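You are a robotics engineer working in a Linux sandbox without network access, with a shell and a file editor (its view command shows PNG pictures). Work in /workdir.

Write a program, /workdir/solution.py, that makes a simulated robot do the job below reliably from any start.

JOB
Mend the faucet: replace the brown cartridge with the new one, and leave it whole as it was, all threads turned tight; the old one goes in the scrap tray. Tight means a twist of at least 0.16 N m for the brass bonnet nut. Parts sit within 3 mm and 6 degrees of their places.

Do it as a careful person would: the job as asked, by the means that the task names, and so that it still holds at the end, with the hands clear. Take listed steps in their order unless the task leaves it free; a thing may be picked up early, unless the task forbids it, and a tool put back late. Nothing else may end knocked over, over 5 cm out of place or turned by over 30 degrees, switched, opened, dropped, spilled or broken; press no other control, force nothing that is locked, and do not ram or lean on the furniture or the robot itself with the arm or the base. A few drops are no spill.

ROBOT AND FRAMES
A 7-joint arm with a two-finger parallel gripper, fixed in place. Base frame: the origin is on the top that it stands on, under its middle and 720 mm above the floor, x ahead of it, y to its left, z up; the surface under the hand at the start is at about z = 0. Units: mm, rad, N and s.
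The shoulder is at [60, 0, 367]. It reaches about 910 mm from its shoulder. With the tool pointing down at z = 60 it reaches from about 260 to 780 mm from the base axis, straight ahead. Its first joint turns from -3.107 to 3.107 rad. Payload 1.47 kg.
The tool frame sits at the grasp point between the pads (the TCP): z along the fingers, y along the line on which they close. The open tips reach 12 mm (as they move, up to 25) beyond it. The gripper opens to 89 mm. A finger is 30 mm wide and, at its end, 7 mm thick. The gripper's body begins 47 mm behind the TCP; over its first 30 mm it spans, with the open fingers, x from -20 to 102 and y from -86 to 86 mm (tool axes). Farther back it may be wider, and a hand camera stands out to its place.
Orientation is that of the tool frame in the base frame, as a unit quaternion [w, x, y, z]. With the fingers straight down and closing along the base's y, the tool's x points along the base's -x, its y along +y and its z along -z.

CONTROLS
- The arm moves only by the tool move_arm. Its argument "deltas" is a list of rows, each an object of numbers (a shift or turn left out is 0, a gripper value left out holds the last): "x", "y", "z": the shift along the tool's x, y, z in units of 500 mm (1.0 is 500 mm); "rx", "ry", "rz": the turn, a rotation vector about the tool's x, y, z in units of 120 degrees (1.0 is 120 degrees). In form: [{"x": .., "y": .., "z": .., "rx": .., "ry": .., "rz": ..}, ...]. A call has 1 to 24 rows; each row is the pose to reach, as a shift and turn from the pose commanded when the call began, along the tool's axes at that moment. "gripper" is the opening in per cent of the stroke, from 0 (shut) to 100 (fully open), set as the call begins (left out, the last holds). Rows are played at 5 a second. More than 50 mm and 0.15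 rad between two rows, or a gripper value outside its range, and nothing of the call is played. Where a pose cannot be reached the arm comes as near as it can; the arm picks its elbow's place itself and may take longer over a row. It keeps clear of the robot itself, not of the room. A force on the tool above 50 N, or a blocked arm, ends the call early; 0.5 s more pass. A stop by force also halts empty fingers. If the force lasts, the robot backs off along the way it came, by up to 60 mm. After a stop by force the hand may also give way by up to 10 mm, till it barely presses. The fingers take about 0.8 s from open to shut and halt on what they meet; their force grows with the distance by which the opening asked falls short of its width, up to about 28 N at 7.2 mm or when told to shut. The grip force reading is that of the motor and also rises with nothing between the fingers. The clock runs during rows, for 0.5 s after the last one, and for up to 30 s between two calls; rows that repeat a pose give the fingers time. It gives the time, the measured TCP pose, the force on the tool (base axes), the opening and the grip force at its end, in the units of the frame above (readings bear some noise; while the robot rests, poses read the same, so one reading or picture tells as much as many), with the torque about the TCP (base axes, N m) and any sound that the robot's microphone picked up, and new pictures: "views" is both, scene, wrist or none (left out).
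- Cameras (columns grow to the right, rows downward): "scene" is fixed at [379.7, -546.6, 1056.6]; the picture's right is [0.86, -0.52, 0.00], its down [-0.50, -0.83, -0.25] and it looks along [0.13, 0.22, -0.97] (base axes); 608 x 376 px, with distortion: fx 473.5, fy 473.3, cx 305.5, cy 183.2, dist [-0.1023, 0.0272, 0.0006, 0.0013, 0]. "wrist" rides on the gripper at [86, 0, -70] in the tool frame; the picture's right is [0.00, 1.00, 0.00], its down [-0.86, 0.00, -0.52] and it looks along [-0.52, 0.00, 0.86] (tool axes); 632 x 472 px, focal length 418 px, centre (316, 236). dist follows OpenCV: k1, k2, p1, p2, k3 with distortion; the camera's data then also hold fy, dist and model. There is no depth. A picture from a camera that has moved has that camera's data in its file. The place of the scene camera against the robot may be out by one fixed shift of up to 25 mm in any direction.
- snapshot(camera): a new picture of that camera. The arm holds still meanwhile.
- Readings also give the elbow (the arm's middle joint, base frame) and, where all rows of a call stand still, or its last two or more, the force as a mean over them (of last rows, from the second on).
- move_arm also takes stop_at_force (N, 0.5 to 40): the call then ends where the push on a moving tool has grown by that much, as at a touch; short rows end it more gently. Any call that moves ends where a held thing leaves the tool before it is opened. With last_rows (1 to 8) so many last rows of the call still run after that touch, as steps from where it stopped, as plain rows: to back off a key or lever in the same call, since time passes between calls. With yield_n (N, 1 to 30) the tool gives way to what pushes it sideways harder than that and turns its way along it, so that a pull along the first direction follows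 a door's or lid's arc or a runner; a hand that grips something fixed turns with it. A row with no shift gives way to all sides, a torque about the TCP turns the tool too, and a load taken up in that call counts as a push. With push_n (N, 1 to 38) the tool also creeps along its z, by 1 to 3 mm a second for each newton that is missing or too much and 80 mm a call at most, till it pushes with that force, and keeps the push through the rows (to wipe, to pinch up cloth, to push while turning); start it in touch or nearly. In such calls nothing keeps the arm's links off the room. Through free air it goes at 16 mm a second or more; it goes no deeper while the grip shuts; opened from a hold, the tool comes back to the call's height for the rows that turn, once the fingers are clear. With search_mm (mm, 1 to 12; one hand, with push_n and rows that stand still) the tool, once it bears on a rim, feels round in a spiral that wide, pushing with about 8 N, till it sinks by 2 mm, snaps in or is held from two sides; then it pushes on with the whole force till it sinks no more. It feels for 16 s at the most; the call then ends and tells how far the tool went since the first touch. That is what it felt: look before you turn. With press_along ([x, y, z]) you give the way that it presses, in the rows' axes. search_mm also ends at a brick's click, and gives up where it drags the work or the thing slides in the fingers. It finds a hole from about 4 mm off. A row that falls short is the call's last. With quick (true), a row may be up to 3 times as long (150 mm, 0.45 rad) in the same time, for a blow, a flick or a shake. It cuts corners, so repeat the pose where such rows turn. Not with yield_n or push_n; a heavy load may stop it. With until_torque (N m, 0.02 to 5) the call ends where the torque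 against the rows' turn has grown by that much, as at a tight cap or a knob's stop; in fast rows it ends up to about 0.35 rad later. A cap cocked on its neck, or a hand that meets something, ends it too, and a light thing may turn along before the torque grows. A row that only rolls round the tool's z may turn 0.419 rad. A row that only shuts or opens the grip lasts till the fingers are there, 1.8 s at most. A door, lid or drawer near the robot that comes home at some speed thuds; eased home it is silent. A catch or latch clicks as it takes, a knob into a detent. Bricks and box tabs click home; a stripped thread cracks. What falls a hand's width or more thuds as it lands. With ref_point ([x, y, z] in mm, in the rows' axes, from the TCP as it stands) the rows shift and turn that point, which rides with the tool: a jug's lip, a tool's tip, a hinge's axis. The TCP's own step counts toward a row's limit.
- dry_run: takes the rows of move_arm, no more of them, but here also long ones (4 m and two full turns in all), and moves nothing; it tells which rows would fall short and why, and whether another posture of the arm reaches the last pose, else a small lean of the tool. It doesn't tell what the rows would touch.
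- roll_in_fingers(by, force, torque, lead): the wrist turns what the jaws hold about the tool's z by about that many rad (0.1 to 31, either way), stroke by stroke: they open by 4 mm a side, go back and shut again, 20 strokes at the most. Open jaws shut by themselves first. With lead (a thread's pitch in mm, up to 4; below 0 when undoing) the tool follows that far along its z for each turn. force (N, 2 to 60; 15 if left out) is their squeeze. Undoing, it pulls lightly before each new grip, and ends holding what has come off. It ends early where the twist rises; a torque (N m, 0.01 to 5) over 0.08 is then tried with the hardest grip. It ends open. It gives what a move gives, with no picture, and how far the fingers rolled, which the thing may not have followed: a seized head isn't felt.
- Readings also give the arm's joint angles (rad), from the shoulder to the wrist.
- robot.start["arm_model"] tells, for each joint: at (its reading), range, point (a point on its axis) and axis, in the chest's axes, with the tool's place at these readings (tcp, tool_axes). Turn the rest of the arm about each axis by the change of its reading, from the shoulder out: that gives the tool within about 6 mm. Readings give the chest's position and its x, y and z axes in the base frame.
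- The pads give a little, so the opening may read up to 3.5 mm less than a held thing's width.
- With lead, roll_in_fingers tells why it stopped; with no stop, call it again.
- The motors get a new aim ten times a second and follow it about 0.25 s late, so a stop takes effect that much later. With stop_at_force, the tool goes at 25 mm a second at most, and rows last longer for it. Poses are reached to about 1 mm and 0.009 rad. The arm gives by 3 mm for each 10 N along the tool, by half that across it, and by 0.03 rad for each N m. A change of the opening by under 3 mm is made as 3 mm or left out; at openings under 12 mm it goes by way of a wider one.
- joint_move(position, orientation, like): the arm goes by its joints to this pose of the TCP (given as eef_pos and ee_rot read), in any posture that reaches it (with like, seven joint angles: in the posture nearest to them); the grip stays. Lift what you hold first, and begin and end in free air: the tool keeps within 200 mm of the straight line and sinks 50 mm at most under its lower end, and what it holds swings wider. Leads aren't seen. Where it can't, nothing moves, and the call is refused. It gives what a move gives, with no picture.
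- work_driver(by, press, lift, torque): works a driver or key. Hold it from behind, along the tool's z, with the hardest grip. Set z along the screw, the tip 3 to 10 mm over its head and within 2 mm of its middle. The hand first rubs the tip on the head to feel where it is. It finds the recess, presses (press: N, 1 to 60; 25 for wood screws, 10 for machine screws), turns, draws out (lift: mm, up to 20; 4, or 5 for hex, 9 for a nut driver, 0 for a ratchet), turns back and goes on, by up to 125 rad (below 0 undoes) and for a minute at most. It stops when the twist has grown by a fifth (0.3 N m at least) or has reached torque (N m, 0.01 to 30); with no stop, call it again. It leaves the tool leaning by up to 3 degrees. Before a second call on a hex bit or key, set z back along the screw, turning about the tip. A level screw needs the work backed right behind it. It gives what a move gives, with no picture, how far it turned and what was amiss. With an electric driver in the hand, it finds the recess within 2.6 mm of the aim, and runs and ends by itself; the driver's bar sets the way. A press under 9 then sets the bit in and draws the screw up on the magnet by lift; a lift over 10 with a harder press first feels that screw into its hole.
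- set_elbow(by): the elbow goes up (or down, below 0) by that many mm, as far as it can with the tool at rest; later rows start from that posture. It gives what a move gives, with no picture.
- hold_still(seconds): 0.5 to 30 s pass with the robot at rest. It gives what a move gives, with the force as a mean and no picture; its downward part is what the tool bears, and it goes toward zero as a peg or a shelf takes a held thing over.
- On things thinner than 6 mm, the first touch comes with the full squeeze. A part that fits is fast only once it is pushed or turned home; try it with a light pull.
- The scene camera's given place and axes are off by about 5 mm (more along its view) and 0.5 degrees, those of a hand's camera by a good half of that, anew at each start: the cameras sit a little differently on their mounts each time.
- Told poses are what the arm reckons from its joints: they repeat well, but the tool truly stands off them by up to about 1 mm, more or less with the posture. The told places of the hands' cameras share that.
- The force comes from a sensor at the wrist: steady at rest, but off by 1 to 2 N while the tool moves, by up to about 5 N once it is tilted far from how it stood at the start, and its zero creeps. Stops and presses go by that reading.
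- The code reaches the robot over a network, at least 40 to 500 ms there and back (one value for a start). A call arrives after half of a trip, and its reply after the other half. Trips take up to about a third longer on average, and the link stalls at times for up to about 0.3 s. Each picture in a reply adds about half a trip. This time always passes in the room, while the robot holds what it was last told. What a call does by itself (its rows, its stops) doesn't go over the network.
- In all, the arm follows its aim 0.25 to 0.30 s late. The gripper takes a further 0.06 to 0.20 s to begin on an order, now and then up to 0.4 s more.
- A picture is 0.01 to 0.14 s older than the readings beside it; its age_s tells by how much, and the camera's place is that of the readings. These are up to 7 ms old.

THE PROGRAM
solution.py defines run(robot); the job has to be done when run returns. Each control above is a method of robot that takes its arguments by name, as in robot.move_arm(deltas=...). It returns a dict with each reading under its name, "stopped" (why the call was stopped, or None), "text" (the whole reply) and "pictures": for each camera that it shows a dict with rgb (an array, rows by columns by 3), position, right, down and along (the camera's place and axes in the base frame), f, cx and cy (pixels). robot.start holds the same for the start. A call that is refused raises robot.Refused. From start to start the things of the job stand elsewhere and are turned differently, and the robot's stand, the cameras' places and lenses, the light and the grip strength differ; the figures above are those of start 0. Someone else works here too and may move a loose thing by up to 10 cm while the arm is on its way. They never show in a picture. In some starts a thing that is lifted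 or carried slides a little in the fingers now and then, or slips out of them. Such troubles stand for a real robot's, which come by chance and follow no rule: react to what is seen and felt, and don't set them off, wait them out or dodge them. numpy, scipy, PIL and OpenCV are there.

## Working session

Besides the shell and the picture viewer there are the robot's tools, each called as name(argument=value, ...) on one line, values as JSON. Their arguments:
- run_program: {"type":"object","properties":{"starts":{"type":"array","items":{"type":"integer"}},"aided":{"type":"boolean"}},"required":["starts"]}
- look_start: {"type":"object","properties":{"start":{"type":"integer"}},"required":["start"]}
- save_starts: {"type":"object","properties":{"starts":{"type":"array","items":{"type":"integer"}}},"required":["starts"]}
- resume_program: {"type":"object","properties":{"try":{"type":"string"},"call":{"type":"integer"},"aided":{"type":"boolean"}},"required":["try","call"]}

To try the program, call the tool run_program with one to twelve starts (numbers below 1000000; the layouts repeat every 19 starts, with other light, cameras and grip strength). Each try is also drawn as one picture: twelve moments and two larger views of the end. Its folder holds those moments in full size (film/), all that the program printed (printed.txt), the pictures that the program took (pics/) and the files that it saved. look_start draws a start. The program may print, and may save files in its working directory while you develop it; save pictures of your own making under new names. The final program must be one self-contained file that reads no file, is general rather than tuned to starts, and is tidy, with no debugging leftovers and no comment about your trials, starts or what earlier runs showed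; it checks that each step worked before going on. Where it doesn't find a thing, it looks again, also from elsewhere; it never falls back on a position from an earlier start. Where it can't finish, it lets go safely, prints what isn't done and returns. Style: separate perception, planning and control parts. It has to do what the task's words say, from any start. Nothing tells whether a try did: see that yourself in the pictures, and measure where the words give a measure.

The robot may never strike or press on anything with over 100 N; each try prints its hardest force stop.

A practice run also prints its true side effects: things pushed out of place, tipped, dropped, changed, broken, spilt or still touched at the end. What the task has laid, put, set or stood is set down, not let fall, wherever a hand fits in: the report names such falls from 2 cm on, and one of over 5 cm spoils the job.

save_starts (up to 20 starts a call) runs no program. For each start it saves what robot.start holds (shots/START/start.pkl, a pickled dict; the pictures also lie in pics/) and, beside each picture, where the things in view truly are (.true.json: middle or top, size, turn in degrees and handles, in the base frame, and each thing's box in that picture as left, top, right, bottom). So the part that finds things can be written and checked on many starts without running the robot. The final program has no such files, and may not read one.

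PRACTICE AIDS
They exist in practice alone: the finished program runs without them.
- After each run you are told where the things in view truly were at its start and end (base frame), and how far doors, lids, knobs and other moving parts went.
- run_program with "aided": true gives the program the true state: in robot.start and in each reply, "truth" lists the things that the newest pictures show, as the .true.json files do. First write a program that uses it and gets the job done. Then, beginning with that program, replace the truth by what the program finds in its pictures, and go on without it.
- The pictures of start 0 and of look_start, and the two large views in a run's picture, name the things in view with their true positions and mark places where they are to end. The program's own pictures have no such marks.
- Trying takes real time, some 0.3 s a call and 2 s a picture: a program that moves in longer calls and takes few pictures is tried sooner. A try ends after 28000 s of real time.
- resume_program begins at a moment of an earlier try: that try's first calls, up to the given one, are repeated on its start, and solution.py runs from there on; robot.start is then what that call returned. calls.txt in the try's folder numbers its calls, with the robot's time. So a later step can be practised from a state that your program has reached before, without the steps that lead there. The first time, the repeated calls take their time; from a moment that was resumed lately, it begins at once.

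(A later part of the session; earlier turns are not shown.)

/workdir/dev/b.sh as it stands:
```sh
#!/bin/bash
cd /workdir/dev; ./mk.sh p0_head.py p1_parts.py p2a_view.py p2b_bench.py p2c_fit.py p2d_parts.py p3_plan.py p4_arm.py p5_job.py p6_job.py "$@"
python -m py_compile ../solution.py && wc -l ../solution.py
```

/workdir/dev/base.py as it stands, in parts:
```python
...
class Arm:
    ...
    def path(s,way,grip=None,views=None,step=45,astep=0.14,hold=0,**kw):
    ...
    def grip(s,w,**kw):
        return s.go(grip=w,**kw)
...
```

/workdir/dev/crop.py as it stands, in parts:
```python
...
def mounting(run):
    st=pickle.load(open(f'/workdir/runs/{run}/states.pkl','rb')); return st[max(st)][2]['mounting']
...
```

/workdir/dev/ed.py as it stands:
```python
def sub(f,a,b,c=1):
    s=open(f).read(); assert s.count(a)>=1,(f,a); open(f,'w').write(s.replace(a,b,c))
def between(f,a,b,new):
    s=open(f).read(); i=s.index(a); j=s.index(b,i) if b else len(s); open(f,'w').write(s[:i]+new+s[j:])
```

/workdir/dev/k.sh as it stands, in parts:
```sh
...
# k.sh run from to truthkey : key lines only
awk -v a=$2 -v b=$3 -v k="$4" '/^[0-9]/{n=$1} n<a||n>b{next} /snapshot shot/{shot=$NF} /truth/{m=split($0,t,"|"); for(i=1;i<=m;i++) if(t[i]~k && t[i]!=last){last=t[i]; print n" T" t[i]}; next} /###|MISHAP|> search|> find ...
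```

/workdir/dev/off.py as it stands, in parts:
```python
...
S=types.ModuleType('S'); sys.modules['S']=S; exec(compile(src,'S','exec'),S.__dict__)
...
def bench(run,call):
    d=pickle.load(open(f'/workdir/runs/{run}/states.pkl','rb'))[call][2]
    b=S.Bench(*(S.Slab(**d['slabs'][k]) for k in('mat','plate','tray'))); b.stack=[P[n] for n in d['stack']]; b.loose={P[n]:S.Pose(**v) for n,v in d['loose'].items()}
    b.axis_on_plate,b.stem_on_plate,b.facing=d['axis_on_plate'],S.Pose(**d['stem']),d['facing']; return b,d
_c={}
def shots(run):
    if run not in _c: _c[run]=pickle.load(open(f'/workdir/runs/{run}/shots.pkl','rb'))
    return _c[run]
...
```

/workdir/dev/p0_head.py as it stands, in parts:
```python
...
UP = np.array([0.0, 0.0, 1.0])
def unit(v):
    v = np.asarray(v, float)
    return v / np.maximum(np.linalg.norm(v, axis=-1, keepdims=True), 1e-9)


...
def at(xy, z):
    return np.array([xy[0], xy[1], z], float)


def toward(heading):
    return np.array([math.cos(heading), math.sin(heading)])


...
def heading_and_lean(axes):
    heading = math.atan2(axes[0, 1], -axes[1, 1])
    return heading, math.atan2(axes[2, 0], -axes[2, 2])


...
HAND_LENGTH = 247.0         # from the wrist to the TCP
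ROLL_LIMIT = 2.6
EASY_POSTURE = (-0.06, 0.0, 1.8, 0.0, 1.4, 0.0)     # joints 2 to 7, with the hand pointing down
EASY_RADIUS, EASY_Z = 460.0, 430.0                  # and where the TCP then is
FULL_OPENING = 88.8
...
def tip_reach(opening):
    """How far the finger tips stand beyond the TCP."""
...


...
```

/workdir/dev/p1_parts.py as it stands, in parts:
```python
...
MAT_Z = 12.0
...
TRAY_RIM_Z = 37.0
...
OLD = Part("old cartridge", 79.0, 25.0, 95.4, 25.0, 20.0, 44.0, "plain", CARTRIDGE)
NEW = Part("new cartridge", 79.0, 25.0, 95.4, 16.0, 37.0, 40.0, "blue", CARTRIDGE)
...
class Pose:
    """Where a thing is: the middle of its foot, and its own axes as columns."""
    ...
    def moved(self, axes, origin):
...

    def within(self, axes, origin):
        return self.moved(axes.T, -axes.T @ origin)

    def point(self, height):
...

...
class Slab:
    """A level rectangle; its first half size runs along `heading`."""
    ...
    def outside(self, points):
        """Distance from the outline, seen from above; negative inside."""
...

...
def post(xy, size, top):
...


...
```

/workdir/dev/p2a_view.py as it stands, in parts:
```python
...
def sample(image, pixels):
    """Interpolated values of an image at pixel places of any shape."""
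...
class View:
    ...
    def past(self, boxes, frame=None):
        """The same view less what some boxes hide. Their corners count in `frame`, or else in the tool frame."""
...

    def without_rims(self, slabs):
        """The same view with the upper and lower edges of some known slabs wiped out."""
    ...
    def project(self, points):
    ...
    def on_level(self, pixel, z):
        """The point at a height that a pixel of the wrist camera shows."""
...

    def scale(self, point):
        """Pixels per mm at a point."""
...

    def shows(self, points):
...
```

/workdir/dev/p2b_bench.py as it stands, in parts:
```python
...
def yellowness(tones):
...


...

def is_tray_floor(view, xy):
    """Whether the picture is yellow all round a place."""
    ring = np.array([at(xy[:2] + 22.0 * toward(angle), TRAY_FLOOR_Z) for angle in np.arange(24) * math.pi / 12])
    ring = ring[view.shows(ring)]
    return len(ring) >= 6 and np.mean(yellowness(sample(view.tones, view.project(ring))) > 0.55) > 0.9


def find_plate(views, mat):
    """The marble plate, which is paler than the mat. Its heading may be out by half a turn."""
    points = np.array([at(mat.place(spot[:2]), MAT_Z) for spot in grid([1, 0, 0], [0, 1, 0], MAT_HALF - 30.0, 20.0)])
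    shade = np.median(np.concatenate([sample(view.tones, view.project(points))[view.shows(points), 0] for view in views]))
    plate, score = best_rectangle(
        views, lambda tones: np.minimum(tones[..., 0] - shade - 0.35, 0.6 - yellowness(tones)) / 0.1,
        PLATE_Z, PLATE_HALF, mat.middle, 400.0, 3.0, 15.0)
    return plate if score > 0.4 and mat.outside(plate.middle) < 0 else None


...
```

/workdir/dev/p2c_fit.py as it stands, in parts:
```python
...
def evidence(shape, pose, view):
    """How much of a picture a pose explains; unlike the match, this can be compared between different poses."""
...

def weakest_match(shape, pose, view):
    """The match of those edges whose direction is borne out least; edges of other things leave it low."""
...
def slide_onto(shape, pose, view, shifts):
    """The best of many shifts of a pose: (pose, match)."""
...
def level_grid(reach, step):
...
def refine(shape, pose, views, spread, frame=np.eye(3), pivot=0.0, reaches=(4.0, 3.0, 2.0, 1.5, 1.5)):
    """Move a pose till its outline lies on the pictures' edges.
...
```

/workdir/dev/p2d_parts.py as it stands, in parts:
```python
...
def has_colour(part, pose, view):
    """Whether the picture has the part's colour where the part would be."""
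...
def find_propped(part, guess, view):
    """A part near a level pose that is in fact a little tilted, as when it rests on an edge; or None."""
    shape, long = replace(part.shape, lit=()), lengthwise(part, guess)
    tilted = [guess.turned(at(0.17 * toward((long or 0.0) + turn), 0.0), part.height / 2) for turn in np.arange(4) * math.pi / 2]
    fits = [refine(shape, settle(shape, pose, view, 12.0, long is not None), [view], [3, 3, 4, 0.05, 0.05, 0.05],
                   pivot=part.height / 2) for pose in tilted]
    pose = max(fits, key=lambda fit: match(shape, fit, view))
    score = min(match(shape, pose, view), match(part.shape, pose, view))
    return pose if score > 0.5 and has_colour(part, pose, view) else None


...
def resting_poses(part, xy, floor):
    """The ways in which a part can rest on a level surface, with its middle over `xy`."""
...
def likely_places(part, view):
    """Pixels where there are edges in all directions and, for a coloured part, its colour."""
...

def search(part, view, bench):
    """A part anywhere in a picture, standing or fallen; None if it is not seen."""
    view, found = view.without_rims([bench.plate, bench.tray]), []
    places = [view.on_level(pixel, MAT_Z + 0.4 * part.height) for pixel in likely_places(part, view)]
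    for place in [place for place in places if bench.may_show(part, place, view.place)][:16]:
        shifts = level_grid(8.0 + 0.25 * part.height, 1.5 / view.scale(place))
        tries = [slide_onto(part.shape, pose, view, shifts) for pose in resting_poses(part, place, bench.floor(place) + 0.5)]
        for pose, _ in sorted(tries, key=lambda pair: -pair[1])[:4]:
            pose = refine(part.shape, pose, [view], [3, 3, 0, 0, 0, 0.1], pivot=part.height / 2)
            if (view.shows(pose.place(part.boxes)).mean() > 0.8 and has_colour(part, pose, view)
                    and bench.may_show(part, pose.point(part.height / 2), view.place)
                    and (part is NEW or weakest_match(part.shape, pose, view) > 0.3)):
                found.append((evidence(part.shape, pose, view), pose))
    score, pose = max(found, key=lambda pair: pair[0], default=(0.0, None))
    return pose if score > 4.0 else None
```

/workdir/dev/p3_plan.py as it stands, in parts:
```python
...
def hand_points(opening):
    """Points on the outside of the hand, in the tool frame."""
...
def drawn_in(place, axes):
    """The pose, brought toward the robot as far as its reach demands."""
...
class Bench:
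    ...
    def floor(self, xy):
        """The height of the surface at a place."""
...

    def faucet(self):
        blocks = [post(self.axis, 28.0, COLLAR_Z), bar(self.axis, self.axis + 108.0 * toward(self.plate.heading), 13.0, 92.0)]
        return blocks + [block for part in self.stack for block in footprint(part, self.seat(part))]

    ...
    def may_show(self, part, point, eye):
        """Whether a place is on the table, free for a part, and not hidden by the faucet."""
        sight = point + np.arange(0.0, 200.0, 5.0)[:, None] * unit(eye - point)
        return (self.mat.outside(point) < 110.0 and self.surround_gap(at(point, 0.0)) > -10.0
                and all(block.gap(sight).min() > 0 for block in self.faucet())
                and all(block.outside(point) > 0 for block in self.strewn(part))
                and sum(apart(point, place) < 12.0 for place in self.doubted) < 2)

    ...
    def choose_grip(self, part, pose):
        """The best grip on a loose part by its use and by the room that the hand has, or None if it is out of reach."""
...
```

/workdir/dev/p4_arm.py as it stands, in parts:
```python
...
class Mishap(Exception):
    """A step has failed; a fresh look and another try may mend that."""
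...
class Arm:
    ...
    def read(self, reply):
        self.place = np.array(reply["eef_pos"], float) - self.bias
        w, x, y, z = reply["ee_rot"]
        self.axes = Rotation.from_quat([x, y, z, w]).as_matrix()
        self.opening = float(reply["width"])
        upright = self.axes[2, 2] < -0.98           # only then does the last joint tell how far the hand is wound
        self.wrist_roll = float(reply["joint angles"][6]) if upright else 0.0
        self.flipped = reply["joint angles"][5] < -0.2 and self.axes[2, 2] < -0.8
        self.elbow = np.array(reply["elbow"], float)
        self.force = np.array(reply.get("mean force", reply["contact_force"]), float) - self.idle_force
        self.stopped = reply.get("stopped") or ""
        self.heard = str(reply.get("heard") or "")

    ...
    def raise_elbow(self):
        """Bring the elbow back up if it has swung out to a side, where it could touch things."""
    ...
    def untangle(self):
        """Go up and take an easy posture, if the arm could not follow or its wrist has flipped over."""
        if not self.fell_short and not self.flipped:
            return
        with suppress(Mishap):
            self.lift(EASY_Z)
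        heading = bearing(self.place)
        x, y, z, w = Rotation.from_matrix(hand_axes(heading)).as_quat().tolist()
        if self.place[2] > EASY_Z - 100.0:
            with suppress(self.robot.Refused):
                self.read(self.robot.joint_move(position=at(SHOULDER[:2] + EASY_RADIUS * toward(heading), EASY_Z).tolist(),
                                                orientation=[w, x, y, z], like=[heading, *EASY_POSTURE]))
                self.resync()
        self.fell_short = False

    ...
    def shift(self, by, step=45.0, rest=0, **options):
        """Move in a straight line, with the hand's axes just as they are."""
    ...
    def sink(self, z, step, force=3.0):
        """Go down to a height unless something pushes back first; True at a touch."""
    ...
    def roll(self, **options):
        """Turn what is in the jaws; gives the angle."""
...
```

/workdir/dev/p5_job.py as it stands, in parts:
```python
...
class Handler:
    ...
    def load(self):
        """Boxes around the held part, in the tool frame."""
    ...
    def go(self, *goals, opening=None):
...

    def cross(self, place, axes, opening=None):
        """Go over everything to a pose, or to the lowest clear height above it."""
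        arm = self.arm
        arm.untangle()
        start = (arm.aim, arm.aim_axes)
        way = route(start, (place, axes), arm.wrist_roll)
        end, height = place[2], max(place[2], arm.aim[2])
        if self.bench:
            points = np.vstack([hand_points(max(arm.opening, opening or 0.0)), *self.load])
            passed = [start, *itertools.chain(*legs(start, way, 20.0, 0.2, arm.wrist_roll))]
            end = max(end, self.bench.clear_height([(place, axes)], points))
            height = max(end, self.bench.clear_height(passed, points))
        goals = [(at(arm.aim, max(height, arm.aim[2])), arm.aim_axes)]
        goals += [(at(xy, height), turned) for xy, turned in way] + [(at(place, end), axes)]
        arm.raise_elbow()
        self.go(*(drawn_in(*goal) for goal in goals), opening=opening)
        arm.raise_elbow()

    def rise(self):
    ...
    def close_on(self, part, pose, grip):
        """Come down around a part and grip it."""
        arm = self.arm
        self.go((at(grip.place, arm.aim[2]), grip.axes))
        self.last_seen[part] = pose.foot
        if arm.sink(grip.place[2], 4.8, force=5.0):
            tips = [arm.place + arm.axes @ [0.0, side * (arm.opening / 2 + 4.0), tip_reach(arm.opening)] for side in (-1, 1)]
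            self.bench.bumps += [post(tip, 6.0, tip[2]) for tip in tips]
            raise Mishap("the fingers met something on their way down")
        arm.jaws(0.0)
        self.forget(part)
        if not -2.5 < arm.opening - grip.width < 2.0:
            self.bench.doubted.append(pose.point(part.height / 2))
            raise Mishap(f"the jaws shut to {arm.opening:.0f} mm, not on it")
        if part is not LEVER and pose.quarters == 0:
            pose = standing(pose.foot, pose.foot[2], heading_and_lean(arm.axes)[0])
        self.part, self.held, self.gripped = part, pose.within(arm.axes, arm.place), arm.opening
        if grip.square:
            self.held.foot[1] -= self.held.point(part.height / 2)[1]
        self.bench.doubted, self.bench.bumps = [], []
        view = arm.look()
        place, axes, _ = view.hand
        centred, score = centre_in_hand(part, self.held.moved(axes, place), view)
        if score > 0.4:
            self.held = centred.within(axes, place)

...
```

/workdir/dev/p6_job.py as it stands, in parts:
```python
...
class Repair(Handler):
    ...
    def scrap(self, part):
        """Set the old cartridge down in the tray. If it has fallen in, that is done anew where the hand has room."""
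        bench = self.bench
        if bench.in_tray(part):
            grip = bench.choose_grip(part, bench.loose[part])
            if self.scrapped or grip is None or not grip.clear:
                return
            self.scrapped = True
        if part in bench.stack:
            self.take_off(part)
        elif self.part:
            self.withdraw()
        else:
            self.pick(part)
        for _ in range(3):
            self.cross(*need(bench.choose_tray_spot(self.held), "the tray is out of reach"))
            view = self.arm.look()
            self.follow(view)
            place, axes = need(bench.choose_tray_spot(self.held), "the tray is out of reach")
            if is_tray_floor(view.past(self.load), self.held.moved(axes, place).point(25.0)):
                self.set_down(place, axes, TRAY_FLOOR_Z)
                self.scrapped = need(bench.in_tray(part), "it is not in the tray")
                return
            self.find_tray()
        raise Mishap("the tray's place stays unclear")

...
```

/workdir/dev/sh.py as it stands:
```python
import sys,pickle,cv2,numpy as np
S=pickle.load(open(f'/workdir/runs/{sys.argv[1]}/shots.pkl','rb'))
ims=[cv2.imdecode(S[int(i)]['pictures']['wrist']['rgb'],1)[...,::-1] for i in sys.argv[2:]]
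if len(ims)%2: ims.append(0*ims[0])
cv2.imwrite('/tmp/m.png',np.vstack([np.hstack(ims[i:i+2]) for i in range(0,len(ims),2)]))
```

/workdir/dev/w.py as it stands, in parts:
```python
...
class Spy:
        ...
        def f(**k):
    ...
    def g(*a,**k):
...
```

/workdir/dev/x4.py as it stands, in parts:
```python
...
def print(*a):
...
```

```bash
cd /workdir/dev && python sh.py 033_start13 56 49 && cp /tmp/m.png /tmp/m1.png && python crop.py new:033_start4:48 new:033_start4:50 new:033_start4:51 new:033_start4:52 && python - <<'EOF'
import cv2,numpy as np
a=cv2.imread('/tmp/m1.png'); b=cv2.imread('/tmp/m.png'); b=np.pad(b,((0,0),(0,a.shape[1]-b.shape[1]),(0,0)))
cv2.imwrite('/tmp/m.png',np.vstack([a,b]))
EOF
```

```text
(no output)
```

View /tmp/m.png

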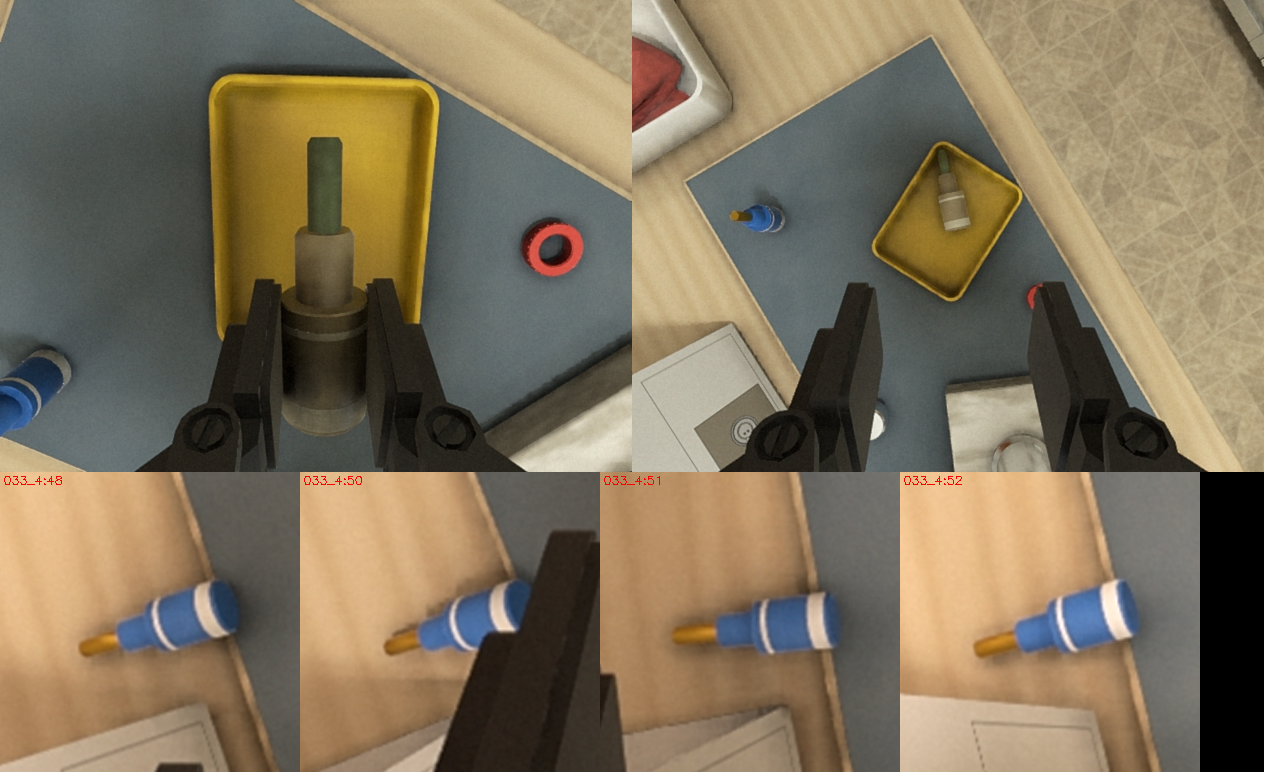

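```bash
cd /workdir/dev && cat > /tmp/e.py <<'EOF'
from ed import *
between('p2b_bench.py','def is_tray_floor','def find_plate','''def shows_tray(view, tray):
    """Whether the picture is yellow along the inside of the tray's rim, and not along its outside."""
    shares = []
    for corners in (tray.corners(-14.0), tray.corners(14.0)):
        loop = np.array([at(xy, TRAY_RIM_Z) for xy in np.vstack(np.linspace(corners, np.roll(corners, 1, axis=0), 14))])
        loop = loop[view.shows(loop)]
        if len(loop) < 8:
            return False
        shares.append(np.mean(yellowness(sample(view.tones, view.project(loop))) > 0.55))
    return shares[0] > 0.85 and shares[1] < 0.25


''')
sub('p6_job.py','''            if is_tray_floor(view.past(self.load), self.held.moved(axes, place).point(25.0)):''','''            if shows_tray(view.past(self.load), bench.tray):''')
sub('w.py','is_tray_floor','shows_tray')
sub('p2d_parts.py','at(0.17 * toward(','at(0.2 * toward(')
sub('p2d_parts.py','[3, 3, 4, 0.05, 0.05, 0.05]','[3, 3, 5, 0.07, 0.07, 0.05]')
between('p2d_parts.py','def search(',None,'''def search(part, view, bench):
    """A part anywhere in a picture, standing or fallen; None if it is not seen."""
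    view, fits = view.without_rims([bench.plate, bench.tray]), []

    def possible(pose):
        return (view.shows(pose.place(part.boxes)).mean() > 0.8 and has_colour(part, pose, view)
                and bench.may_show(part, pose.point(part.height / 2), view.place))

    def certain(pose):
        return evidence(part.shape, pose, view) > 4.0 and (part is NEW or weakest_match(part.shape, pose, view) > 0.3)

    places = [view.on_level(pixel, MAT_Z + 0.4 * part.height) for pixel in likely_places(part, view)]
    for place in [place for place in places if bench.may_show(part, place, view.place)][:16]:
        shifts = level_grid(8.0 + 0.25 * part.height, 1.5 / view.scale(place))
        tries = [slide_onto(part.shape, pose, view, shifts) for pose in resting_poses(part, place, bench.floor(place) + 0.5)]
        fits += [refine(part.shape, pose, [view], [3, 3, 0, 0, 0, 0.1], pivot=part.height / 2)
                 for pose, _ in sorted(tries, key=lambda pair: -pair[1])[:4]]
    fits = sorted(filter(possible, fits), key=lambda pose: -evidence(part.shape, pose, view))
    propped = (find_propped(part, pose, view) for pose in fits[:3] if bench.astride(part, pose))
    return next(filter(certain, itertools.chain(fits, filter(None, propped))), None)
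''')
sub('p3_plan.py','''    def faucet(self):''','''    def astride(self, part, pose):
        """Whether a part lies across the edge of a surface."""
        return len({self.floor(point) for point in np.vstack(pose.place(part.boxes))[::6]}) > 1

    def faucet(self):''')
sub('p5_job.py','''        if arm.sink(grip.place[2], 4.8, force=5.0):
            tips = [arm.place + arm.axes @ [0.0, side * (arm.opening / 2 + 4.0), tip_reach(arm.opening)] for side in (-1, 1)]
            self.bench.bumps += [post(tip, 6.0, tip[2]) for tip in tips]
            raise Mishap("the fingers met something on their way down")
''','''        if arm.sink(grip.place[2], 4.8, force=5.0):
            if grip.square or arm.place[2] > grip.place[2] + 7.0:
                tips = [arm.place + arm.axes @ [0.0, side * (arm.opening / 2 + 4.0), tip_reach(arm.opening)] for side in (-1, 1)]
                self.bench.bumps += [post(tip, 6.0, tip[2]) for tip in tips]
                raise Mishap("the fingers met something on their way down")
            arm.shift(1.5 * UP)
''')
# posture
sub('p4_arm.py','''        self.wrist_roll = float(reply["joint angles"][6]) if upright else 0.0
        self.flipped = reply["joint angles"][5] < -0.2 and self.axes[2, 2] < -0.8
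''','''        joints = reply["joint angles"]
        self.wrist_roll = float(joints[6]) if upright else 0.0
        self.tangled = abs(joints[2]) > UPPER_ARM_LIMIT or joints[5] < -0.2 and self.axes[2, 2] < -0.8
''')
sub('p4_arm.py','''if the arm could not follow or its wrist has flipped over."""
        if not self.fell_short and not self.flipped:''','''if the arm could not follow, is wound up or has its wrist flipped over."""
        if not self.fell_short and not self.tangled:''')
sub('p4_arm.py','if self.place[2] > EASY_Z - 100.0:','if self.place[2] > EASY_Z - 140.0:')
sub('p0_head.py','''ROLL_LIMIT = 2.6
''','''ROLL_LIMIT = 2.6
UPPER_ARM_LIMIT = 1.45      # with its third joint beyond this, the arm swings its elbow out and down as it stretches
''')
between('p5_job.py','    def cross(self','        start = (arm.aim, arm.aim_axes)\n        way','''    def cross(self, place, axes, opening=None):
        """Go to a pose, or to the lowest clear height above it, and arrive in a sound posture."""
        arm = self.arm
        for _ in range(2):
            arm.untangle()
            arm.raise_elbow()
            self.go(*self.way_over(place, axes, max(arm.opening, opening or 0.0)), opening=opening)
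            arm.raise_elbow()
            if not arm.tangled:
                return

    def way_over(self, place, axes, opening):
        """Goals that lead over everything toward a pose."""
        arm = self.arm
''')
sub('p5_job.py','hand_points(max(arm.opening, opening or 0.0)), *self.load','hand_points(opening), *self.load')
sub('p5_job.py','''        arm.raise_elbow()
        self.go(*(drawn_in(*goal) for goal in goals), opening=opening)
        arm.raise_elbow()
''','''        return [drawn_in(*goal) for goal in goals]
''')
EOF
PYTHONPATH=. python /tmp/e.py; ./b.sh && python lint.py | tail -2; cat > t51.py <<'EOF'
from crop import *
import re,glob,os
out=[]
for run in sorted(os.listdir('/workdir/runs')):
    if run<'017' or not os.path.exists(f'/workdir/runs/{run}/states.pkl'): continue
    n=0
    for l in open(f'/workdir/runs/{run}/log.txt'):
        m=re.search(r'snapshot shot (\d+)',l)
        if m: shot=int(m[1])
        m=re.search(r'follow_in_hand\(old.* = \(Pose\(\[([^\]]*)\] h(\S+) up\[([^\]]*)\]',l)
        if m: last=m
        m=re.search(r'is_tray_floor.* = (\w+)',l)
        if m and n<2:
            n+=1
            try:
                st=pickle.load(open(f'/workdir/runs/{run}/states.pkl','rb')); b,d=bench(run,max(c for c in st if c<=shots(run)[shot]['call']))
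            except Exception as e: continue
            up=S.unit(np.array(last[3].split(),float)); f=S.at(S.toward(math.radians(float(last[2]))),0); f=S.unit(f-up*(f@up)); g=S.Pose(np.array(last[1].split(),float),np.column_stack([f,np.cross(up,f),up]))
            v=view(run,shot,mounting(run)); v=v.past(g.within(v.hand[1],v.hand[0]).place(S.OLD.boxes))
            res=[]
            for r in (0,8,25,40):
                k=0
                for a in range(8):
                    t=S.Slab(b.tray.middle+r*S.toward(a*math.pi/4),b.tray.heading,b.tray.half,b.tray.top); k+=bool(S.shows_tray(v,t))
                res.append(k)
            out.append(f'{run[:3]}_{run[9:]}:{m[1][0]}{res}')
    off._c.clear() if False else None
print(' '.join(out))
EOF
python t51.py
```

```text
2039 ../solution.py
Repair unused [] set()
max line 132 lines 2039
019_10:T[8, 8, 0, 1] 019_11:T[8, 8, 0, 0] 019_12:T[8, 8, 0, 1] 019_9:T[8, 8, 0, 0] 021_13:T[8, 8, 0, 0] 021_14:T[8, 8, 0, 0] 021_15:T[8, 8, 0, 0] 021_16:T[8, 8, 0, 0] 027_1:T[8, 8, 0, 1] 027_17:T[8, 8, 0, 0] 027_18:T[8, 8, 0, 1] 027_2:T[8, 8, 0, 0] 030_1:T[8, 8, 0, 1] 030_16:T[8, 8, 0, 0] 030_17:T[8, 8, 0, 0] 030_18:T[8, 8, 0, 0] 032_10:T[8, 8, 0, 0] 032_4:T[8, 8, 0, 0] 032_7:T[8, 8, 0, 1] 033_13:F[8, 8, 0, 1] 033_13:F[8, 8, 0, 0] 033_4:T[8, 8, 0, 0]
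```

```bash
cd /workdir/dev && python t44.py 033_start4 033_start13 031_start9 031_start6 2>&1 | cut -c1-520
```

```text
lever none 27 hits [7.9, 8.0, 16.3, 16.5, 17.6, 18.0, 20.0, 21.0, 21.1, 33.3]
   miss ['031_9:46/170', '031_9:49/170', '031_9:57/170', '031_9:58/170', '031_9:60/170', '031_9:61/170', '031_9:62/170']
   false []
dome none 19 hits [5.2, 17.5, 21.6]
   miss []
   false []
limit ring none 1 hits [34.8]
   miss []
   false []
bonnet nut none 1 hits [19.6, 19.6, 19.9, 20.4, 23.8, 25.3, 25.4, 45.2]
   miss []
   false []
washer none 0 hits []
   miss []
   false ['033_4:35/180q0 e39.6 d2']
old cartridge none 0 hits [14.2, 16.9]
   miss ['033_13:49/90', '033_13:51/90', '033_13:52/90']
   false []
new cartridge none 22 hits []
   miss []
   false []
```

```bash
cd /workdir/dev && sed -i 's/self.surround_gap(at(point, 0.0)) > -10.0/self.surround_gap(at(point, 0.0)) > -25.0/' p3_plan.py && python t44.py 033_start4 031_start6 027_start18 2>&1 | cut -c1-520; python - <<'EOF'
import sys; sys.path.insert(0,'/workdir/dev')
from crop import *
run='033_start4'; st=pickle.load(open(f'/workdir/runs/{run}/states.pkl','rb')); b,d=bench(run,max(st)); b.loose.pop(S.NEW,None)
for i in (48,51):
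    p=S.search(S.NEW,view(run,i,mounting(run)),b)
    if p: 
        g=b.choose_grip(S.NEW,p); print(p.point(39.5),p.tilt*57.3,g.place,S.heading_and_lean(g.axes),g.clear)
EOF
```

```text
lever none 44 hits []
   miss []
   false []
dome none 19 hits []
   miss []
   false ['027_18:22/0q2 e25.5 d1', '027_18:89/0q2 e25.7 d0']
limit ring none 0 hits [34.8]
   miss []
   false []
bonnet nut none 0 hits [19.5, 19.6, 19.6, 20.4, 25.3, 25.4, 45.2]
   miss []
   false []
washer none 1 hits [34.4]
   miss []
   false ['033_4:35/180q0 e39.6 d2']
old cartridge none 0 hits [14.2, 31.3]
   miss []
   false []
new cartridge none 10 hits [23.4, 24.5, 24.9, 25.1, 27.3, 27.6, 28.8, 29.3, 30.1, 31.1, 31.2, 32.4, 32.6]
   miss []
   false []
[ 713.42 -112.32   12.39] 108.57306010490565 [ 704.14 -144.5    34.54] (1.300817195606953, 0.8228129378896055) False
[ 712.84 -113.13   13.2 ] 109.64728960940657 [ 704.08 -145.03   35.36] (1.312539559230802, 0.8228129378896055) False
```

```bash
cd /workdir/dev && ./b.sh w.py st.py
```

```text
2160 ../solution.py
```

run_program(starts=[4,13,6,9], aided=true)

```text
start 4: the program ran to its end; ended at 999 s after 323 calls; force stops 0; side effects: none; picture: runs/034_start4/film.png
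truly, at the start (base frame, mm): faucet body middle [351.0, -327.0, 62.0], turned -38.0 degrees; new cartridge middle [745.0, -180.0, 52.0], turned -22.0 degrees; chrome faucet lever middle [350.0, -329.0, 169.0], turned -38.0 degrees; chrome dome cover middle [368.0, -306.0, 127.0], turned -38.0 degrees; scrap tray top [738.0, -354.0, 16.0], turned 47.0 degrees; leaflet middle [465.0, -29.0, 133.0], turned 1.0 degrees
truly, at the end (base frame, mm): faucet body middle [351.0, -327.0, 62.0], turned -38.0 degrees; new cartridge middle [745.0, -180.0, 52.0], turned -22.0 degrees; white thrust washer middle [585.0, -308.0, 15.0], turned 57.0 degrees; red limit ring middle [496.0, -336.0, 16.0], turned 37.0 degrees; chrome faucet lever middle [483.0, -228.0, 24.0], turned 40.0 degrees; brass bonnet nut middle [232.0, -388.0, 31.0], turned 12.0 degrees; chrome dome cover middle [209.0, -252.0, 40.0], turned 30.0 degrees; brown cartridge middle [584.0, -221.0, 25.0], turned 90.0 degrees; scrap tray top [738.0, -354.0, 16.0], turned 47.0 degrees; leaflet middle [465.0, -29.0, 133.0], turned 1.0 degrees; faucet parts board middle [470.0, -293.0, 6.0], turned 0.0 degrees; scrap tray middle [738.0, -354.0, 25.0], turned 47.0 degrees
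### FAILED scrap old cartridge

start 13: the program ran to its end; ended at 1317 s after 520 calls; force stops 0; side effects: none; picture: runs/034_start13/film.png
truly, at the start (base frame, mm): faucet body middle [426.0, -329.0, 62.0], turned -25.0 degrees; new cartridge middle [768.0, -213.0, 52.0], turned -122.0 degrees; chrome faucet lever middle [425.0, -331.0, 169.0], turned -25.0 degrees; chrome dome cover middle [438.0, -304.0, 127.0], turned -25.0 degrees; scrap tray top [674.0, -364.0, 16.0], turned -64.0 degrees
truly, at the end (base frame, mm): faucet body middle [426.0, -329.0, 62.0], turned -24.0 degrees; chrome faucet lever middle [426.0, -332.0, 170.0], turned -23.0 degrees; chrome dome cover middle [437.0, -304.0, 127.0], turned -25.0 degrees; brown cartridge middle [664.0, -358.0, 56.0], turned 1.0 degrees; scrap tray top [674.0, -364.0, 16.0], turned -64.0 degrees; scrap tray middle [674.0, -364.0, 25.0], turned -64.0 degrees; faucet parts board middle [451.0, -299.0, 6.0], turned 0.0 degrees; leaflet middle [488.0, -27.0, 133.0], turned 1.0 degrees

start 6: the program ran to its end; ended at 244 s after 142 calls; force stops 0; side effects: none; picture: runs/034_start6/film.png
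truly, at the start (base frame, mm): faucet body middle [43.0, -405.0, 62.0], turned -42.0 degrees; new cartridge middle [323.0, -740.0, 52.0], turned 90.0 degrees; chrome faucet lever middle [41.0, -406.0, 169.0], turned -42.0 degrees; chrome dome cover middle [61.0, -385.0, 127.0], turned -42.0 degrees; scrap tray top [209.0, -488.0, 16.0], turned 150.0 degrees
truly, at the end (base frame, mm): faucet body middle [43.0, -405.0, 62.0], turned -42.0 degrees; new cartridge middle [323.0, -740.0, 52.0], turned 90.0 degrees; chrome faucet lever middle [-39.0, -521.0, 24.0], turned 7.0 degrees; chrome dome cover middle [61.0, -385.0, 127.0], turned -42.0 degrees; scrap tray top [209.0, -488.0, 16.0], turned 150.0 degrees; faucet parts board middle [125.0, -539.0, 6.0], turned -45.0 degrees; scrap tray middle [209.0, -488.0, 25.0], turned 150.0 degrees
### FAILED lay_aside lever

start 9: the program ran to its end; ended at 2774 s after 884 calls; force stops 0; side effects: fa worn on the floor; fa worn was dropped, not set down; picture: runs/034_start9/film.png
truly, at the start (base frame, mm): faucet body middle [415.0, -348.0, 62.0], turned 41.0 degrees; new cartridge middle [747.0, -340.0, 52.0], turned 135.0 degrees; chrome faucet lever middle [416.0, -349.0, 169.0], turned 40.0 degrees; chrome dome cover middle [397.0, -327.0, 127.0], turned 41.0 degrees; scrap tray top [640.0, -333.0, 16.0], turned 0.0 degrees; leaflet middle [458.0, -28.0, 133.0], turned 1.0 degrees; faucet parts board middle [470.0, -293.0, 6.0], turned 0.0 degrees
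truly, at the end (base frame, mm): faucet body middle [415.0, -348.0, 62.0], turned 41.0 degrees; chrome faucet lever middle [417.0, -350.0, 170.0], turned 43.0 degrees; chrome dome cover middle [397.0, -327.0, 127.0], turned 46.0 degrees; brown cartridge middle [511.0, -611.0, -707.0], turned 53.0 degrees; scrap tray top [641.0, -333.0, 16.0], turned 0.0 degrees; faucet parts board middle [470.0, -293.0, 6.0], turned 0.0 degrees; scrap tray middle [641.0, -333.0, 25.0], turned 0.0 degrees; leaflet middle [458.0, -28.0, 133.0], turned 1.0 degrees
### FAILED scrap old cartridge
Traceback (most recent call last):
  File "solution.py", line 2148, in stress
    try: r.attempt(step,part)
         ~~~~~~~~~^^^^^^^^^^^
  File "solution.py", line 2107, in attempt
    return _attempt(self,step,part)
  File "solution.py", line 2005, in attempt
    return step(part) if part else step()
           ~~~~^^^^^^
  File "solution.py", line 1997, in check_tray
    self.scrap(part)
    ~~~~~~~~~~^^^^^^
  File "solution.py", line 1860, in scrap
    self.pick(part)
    ~~~~~~~~~^^^^^^
  File "solution.py", line 1638, in pick
    guess = bench.loose[part]
            ~~~~~~~~~~~^^^^^^
KeyError: Part(name='old cartridge', height=79.0, width=25.0, seat_z=95.4, grip_width=25.0, tip_height=20.0, opening=44.0, colour='plain', shape=Shape(tubes=((0, 12.5, 0.4, 35.7), (0, 8, 35.7, 54), (0, 4.2, 54, 78.5)), rims=((12.5, 0.4), (12.5, 8.3), (12.5, 27.5), (12.5, 30.2), (12.5, 35.7), (8, 54), (4.2, 54), (3.6, 79)), lines=(), lit=()))
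```

```bash
cd /workdir/dev && for r in 4 6 9 13; do echo == $r; grep "###\|MISHAP" ../runs/034_start$r/log.txt | grep -v "(test)" | sed -E 's/\.0([],])/\1/g' | cut -c1-150 | uniq -c; echo joins $(grep -c " join0" ../runs/034_start$r/log.txt) leant $(grep -c leant ../runs/034_start$r/log.txt) minE $(grep -oE " E[0-9]+" ../runs/034_start$r/log.txt | sort | head -1); done
```

```text
== 4
      1 ### SLIP limit ring limit ring/lay_aside.park.cross.go at [524.3, -340.3, 217.9] -> [([496, -336, 16], 0)]
      1 ### SLIP bonnet nut bonnet nut/lay_aside.park.cross.go at [249.9, -340.1, 226.7] -> [([232, -388, 31], 180)]
      1 ### SLIP washer washer/lay_aside.park.cross.go at [584.6, -309.4, 130.5] -> [([585, -308, 15], 0)]
      1 ### SLIP old cartridge old cartridge/scrap.cross.go at [729.1, -351.1, 172.4] -> [([521, -303, 25], 90)]
      4 !!! MISHAP ('it is not to be seen',)
      7 !!! MISHAP ('the tray is out of reach',)
      1 !!! MISHAP ('no try worked',)
      1 ### FAILED scrap old cartridge
joins 1 leant 0 minE E473
== 6
      1 ### SLIP lever lever/lay_aside.take_off.draw_out.rise at [62.4, -384.3, 220.4] -> [([41, -408, 168], 25)]
      1 !!! MISHAP ("stopped in row 3: the arm was blocked (arm near the robot's body); the commanded pose is now the measured one",)
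      3 !!! MISHAP ('something is in its way',)
     10 !!! MISHAP ('the arm fell short',)
      1 !!! MISHAP ('no try worked',)
      1 ### FAILED lay_aside lever
      1 !!! MISHAP ('the arm fell short',)
joins 0 leant 0 minE E523
== 9
      1 ### SLIP lever lever/lay_aside.take_off.draw_out.rise at [395.5, -325.9, 220.6] -> [([416, -351, 168], 25)]
      1 ### SLIP dome dome/lay_aside.park.cross.go at [231, -281.2, 193.6] -> [([251, -238, 37], 90)]
      1 ### SLIP limit ring limit ring/lay_aside.park.cross.go at [232.4, -370.6, 130.7] -> [([238, -374, 16], 0)]
      1 ### SLIP bonnet nut bonnet nut/lay_aside.park.cross.go at [141.6, -327.6, 142] -> [([137, -328, 31], 0)]
      1 ### SLIP washer washer/lay_aside.take_off.draw_out.rise at [396.9, -326.9, 215.5] -> [([397, -327, 134], 1)]
      1 ### SLIP old cartridge old cartridge/scrap.cross.go at [604.5, -330.6, 170.4] -> [([511, -611, -707], 90)]
     11 !!! MISHAP ('it is not to be seen',)
      1 !!! MISHAP ('no try worked',)
      1 ### FAILED scrap old cartridge
      1 ### SLIP new cartridge new cartridge/install.take_up.pick.rise at [742, -341.8, 142.4] -> [([746, -340, 52], 0)]
      1 ### SLIP washer washer/install.take_up.pick.rise at [362.2, -190.8, 133.1] -> [([363, -189, 15], 0)]
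      1 ### SLIP limit ring limit ring/install.take_up.pick.rise at [237.4, -374.7, 130.6] -> [([236, -373, 16], 0)]
      1 !!! MISHAP ('it is not where it was',)
      1 ### SLIP dome dome/install.take_up.lay_aside.park.cross.go at [223.3, -262.9, 157.9] -> [([203, -302, 40], 0)]
      1 !!! MISHAP ('it is not where it was',)
      1 ### SLIP lever lever/install.take_up.pick.rise at [499.4, -218.8, 131.9] -> [([428, -174, 24], 180)]
joins 1 leant 0 minE E393
== 13
      1 ### SLIP limit ring limit ring/lay_aside.take_off.draw_out.rise at [438.5, -305.3, 216.1] -> [([437, -304, 144], 0)]
      1 ### SLIP bonnet nut bonnet nut/lay_aside.take_off.draw_out.rise at [437.5, -304.9, 226.5] -> [([438, -304, 126], 0)]
      1 ### SLIP old cartridge old cartridge/scrap.cross.go at [663.4, -358.7, 150.6] -> [([664, -358, 56], 0)]
      1 ### SLIP new cartridge new cartridge/install.take_up.pick.rise at [764.2, -212.6, 143.1] -> [([767, -212, 52], 0)]
      1 ### SLIP washer washer/install.take_up.pick.rise at [166.9, -314.4, 111.8] -> [([167, -314, 15], 0)]
      1 ### SLIP bonnet nut bonnet nut/install.fit.visit.cross.go at [342.7, -353.3, 235.8] -> [([208, -489, 21], 89)]
      1 ### SLIP limit ring limit ring/install.fit.visit.cross.go at [522.4, -374.3, 235.8] -> [([556, -403, 16], 0)]
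      1 ### SLIP dome dome/install.fit.visit.cross.go at [293.7, -287, 236.6] -> [([272, -283, 40], 0)]
      1 ### SLIP lever lever/install.take_up.pick.rise at [544.3, -195.3, 132.5] -> [([459, -204, 24], 180)]
joins 0 leant 0 minE E408
```

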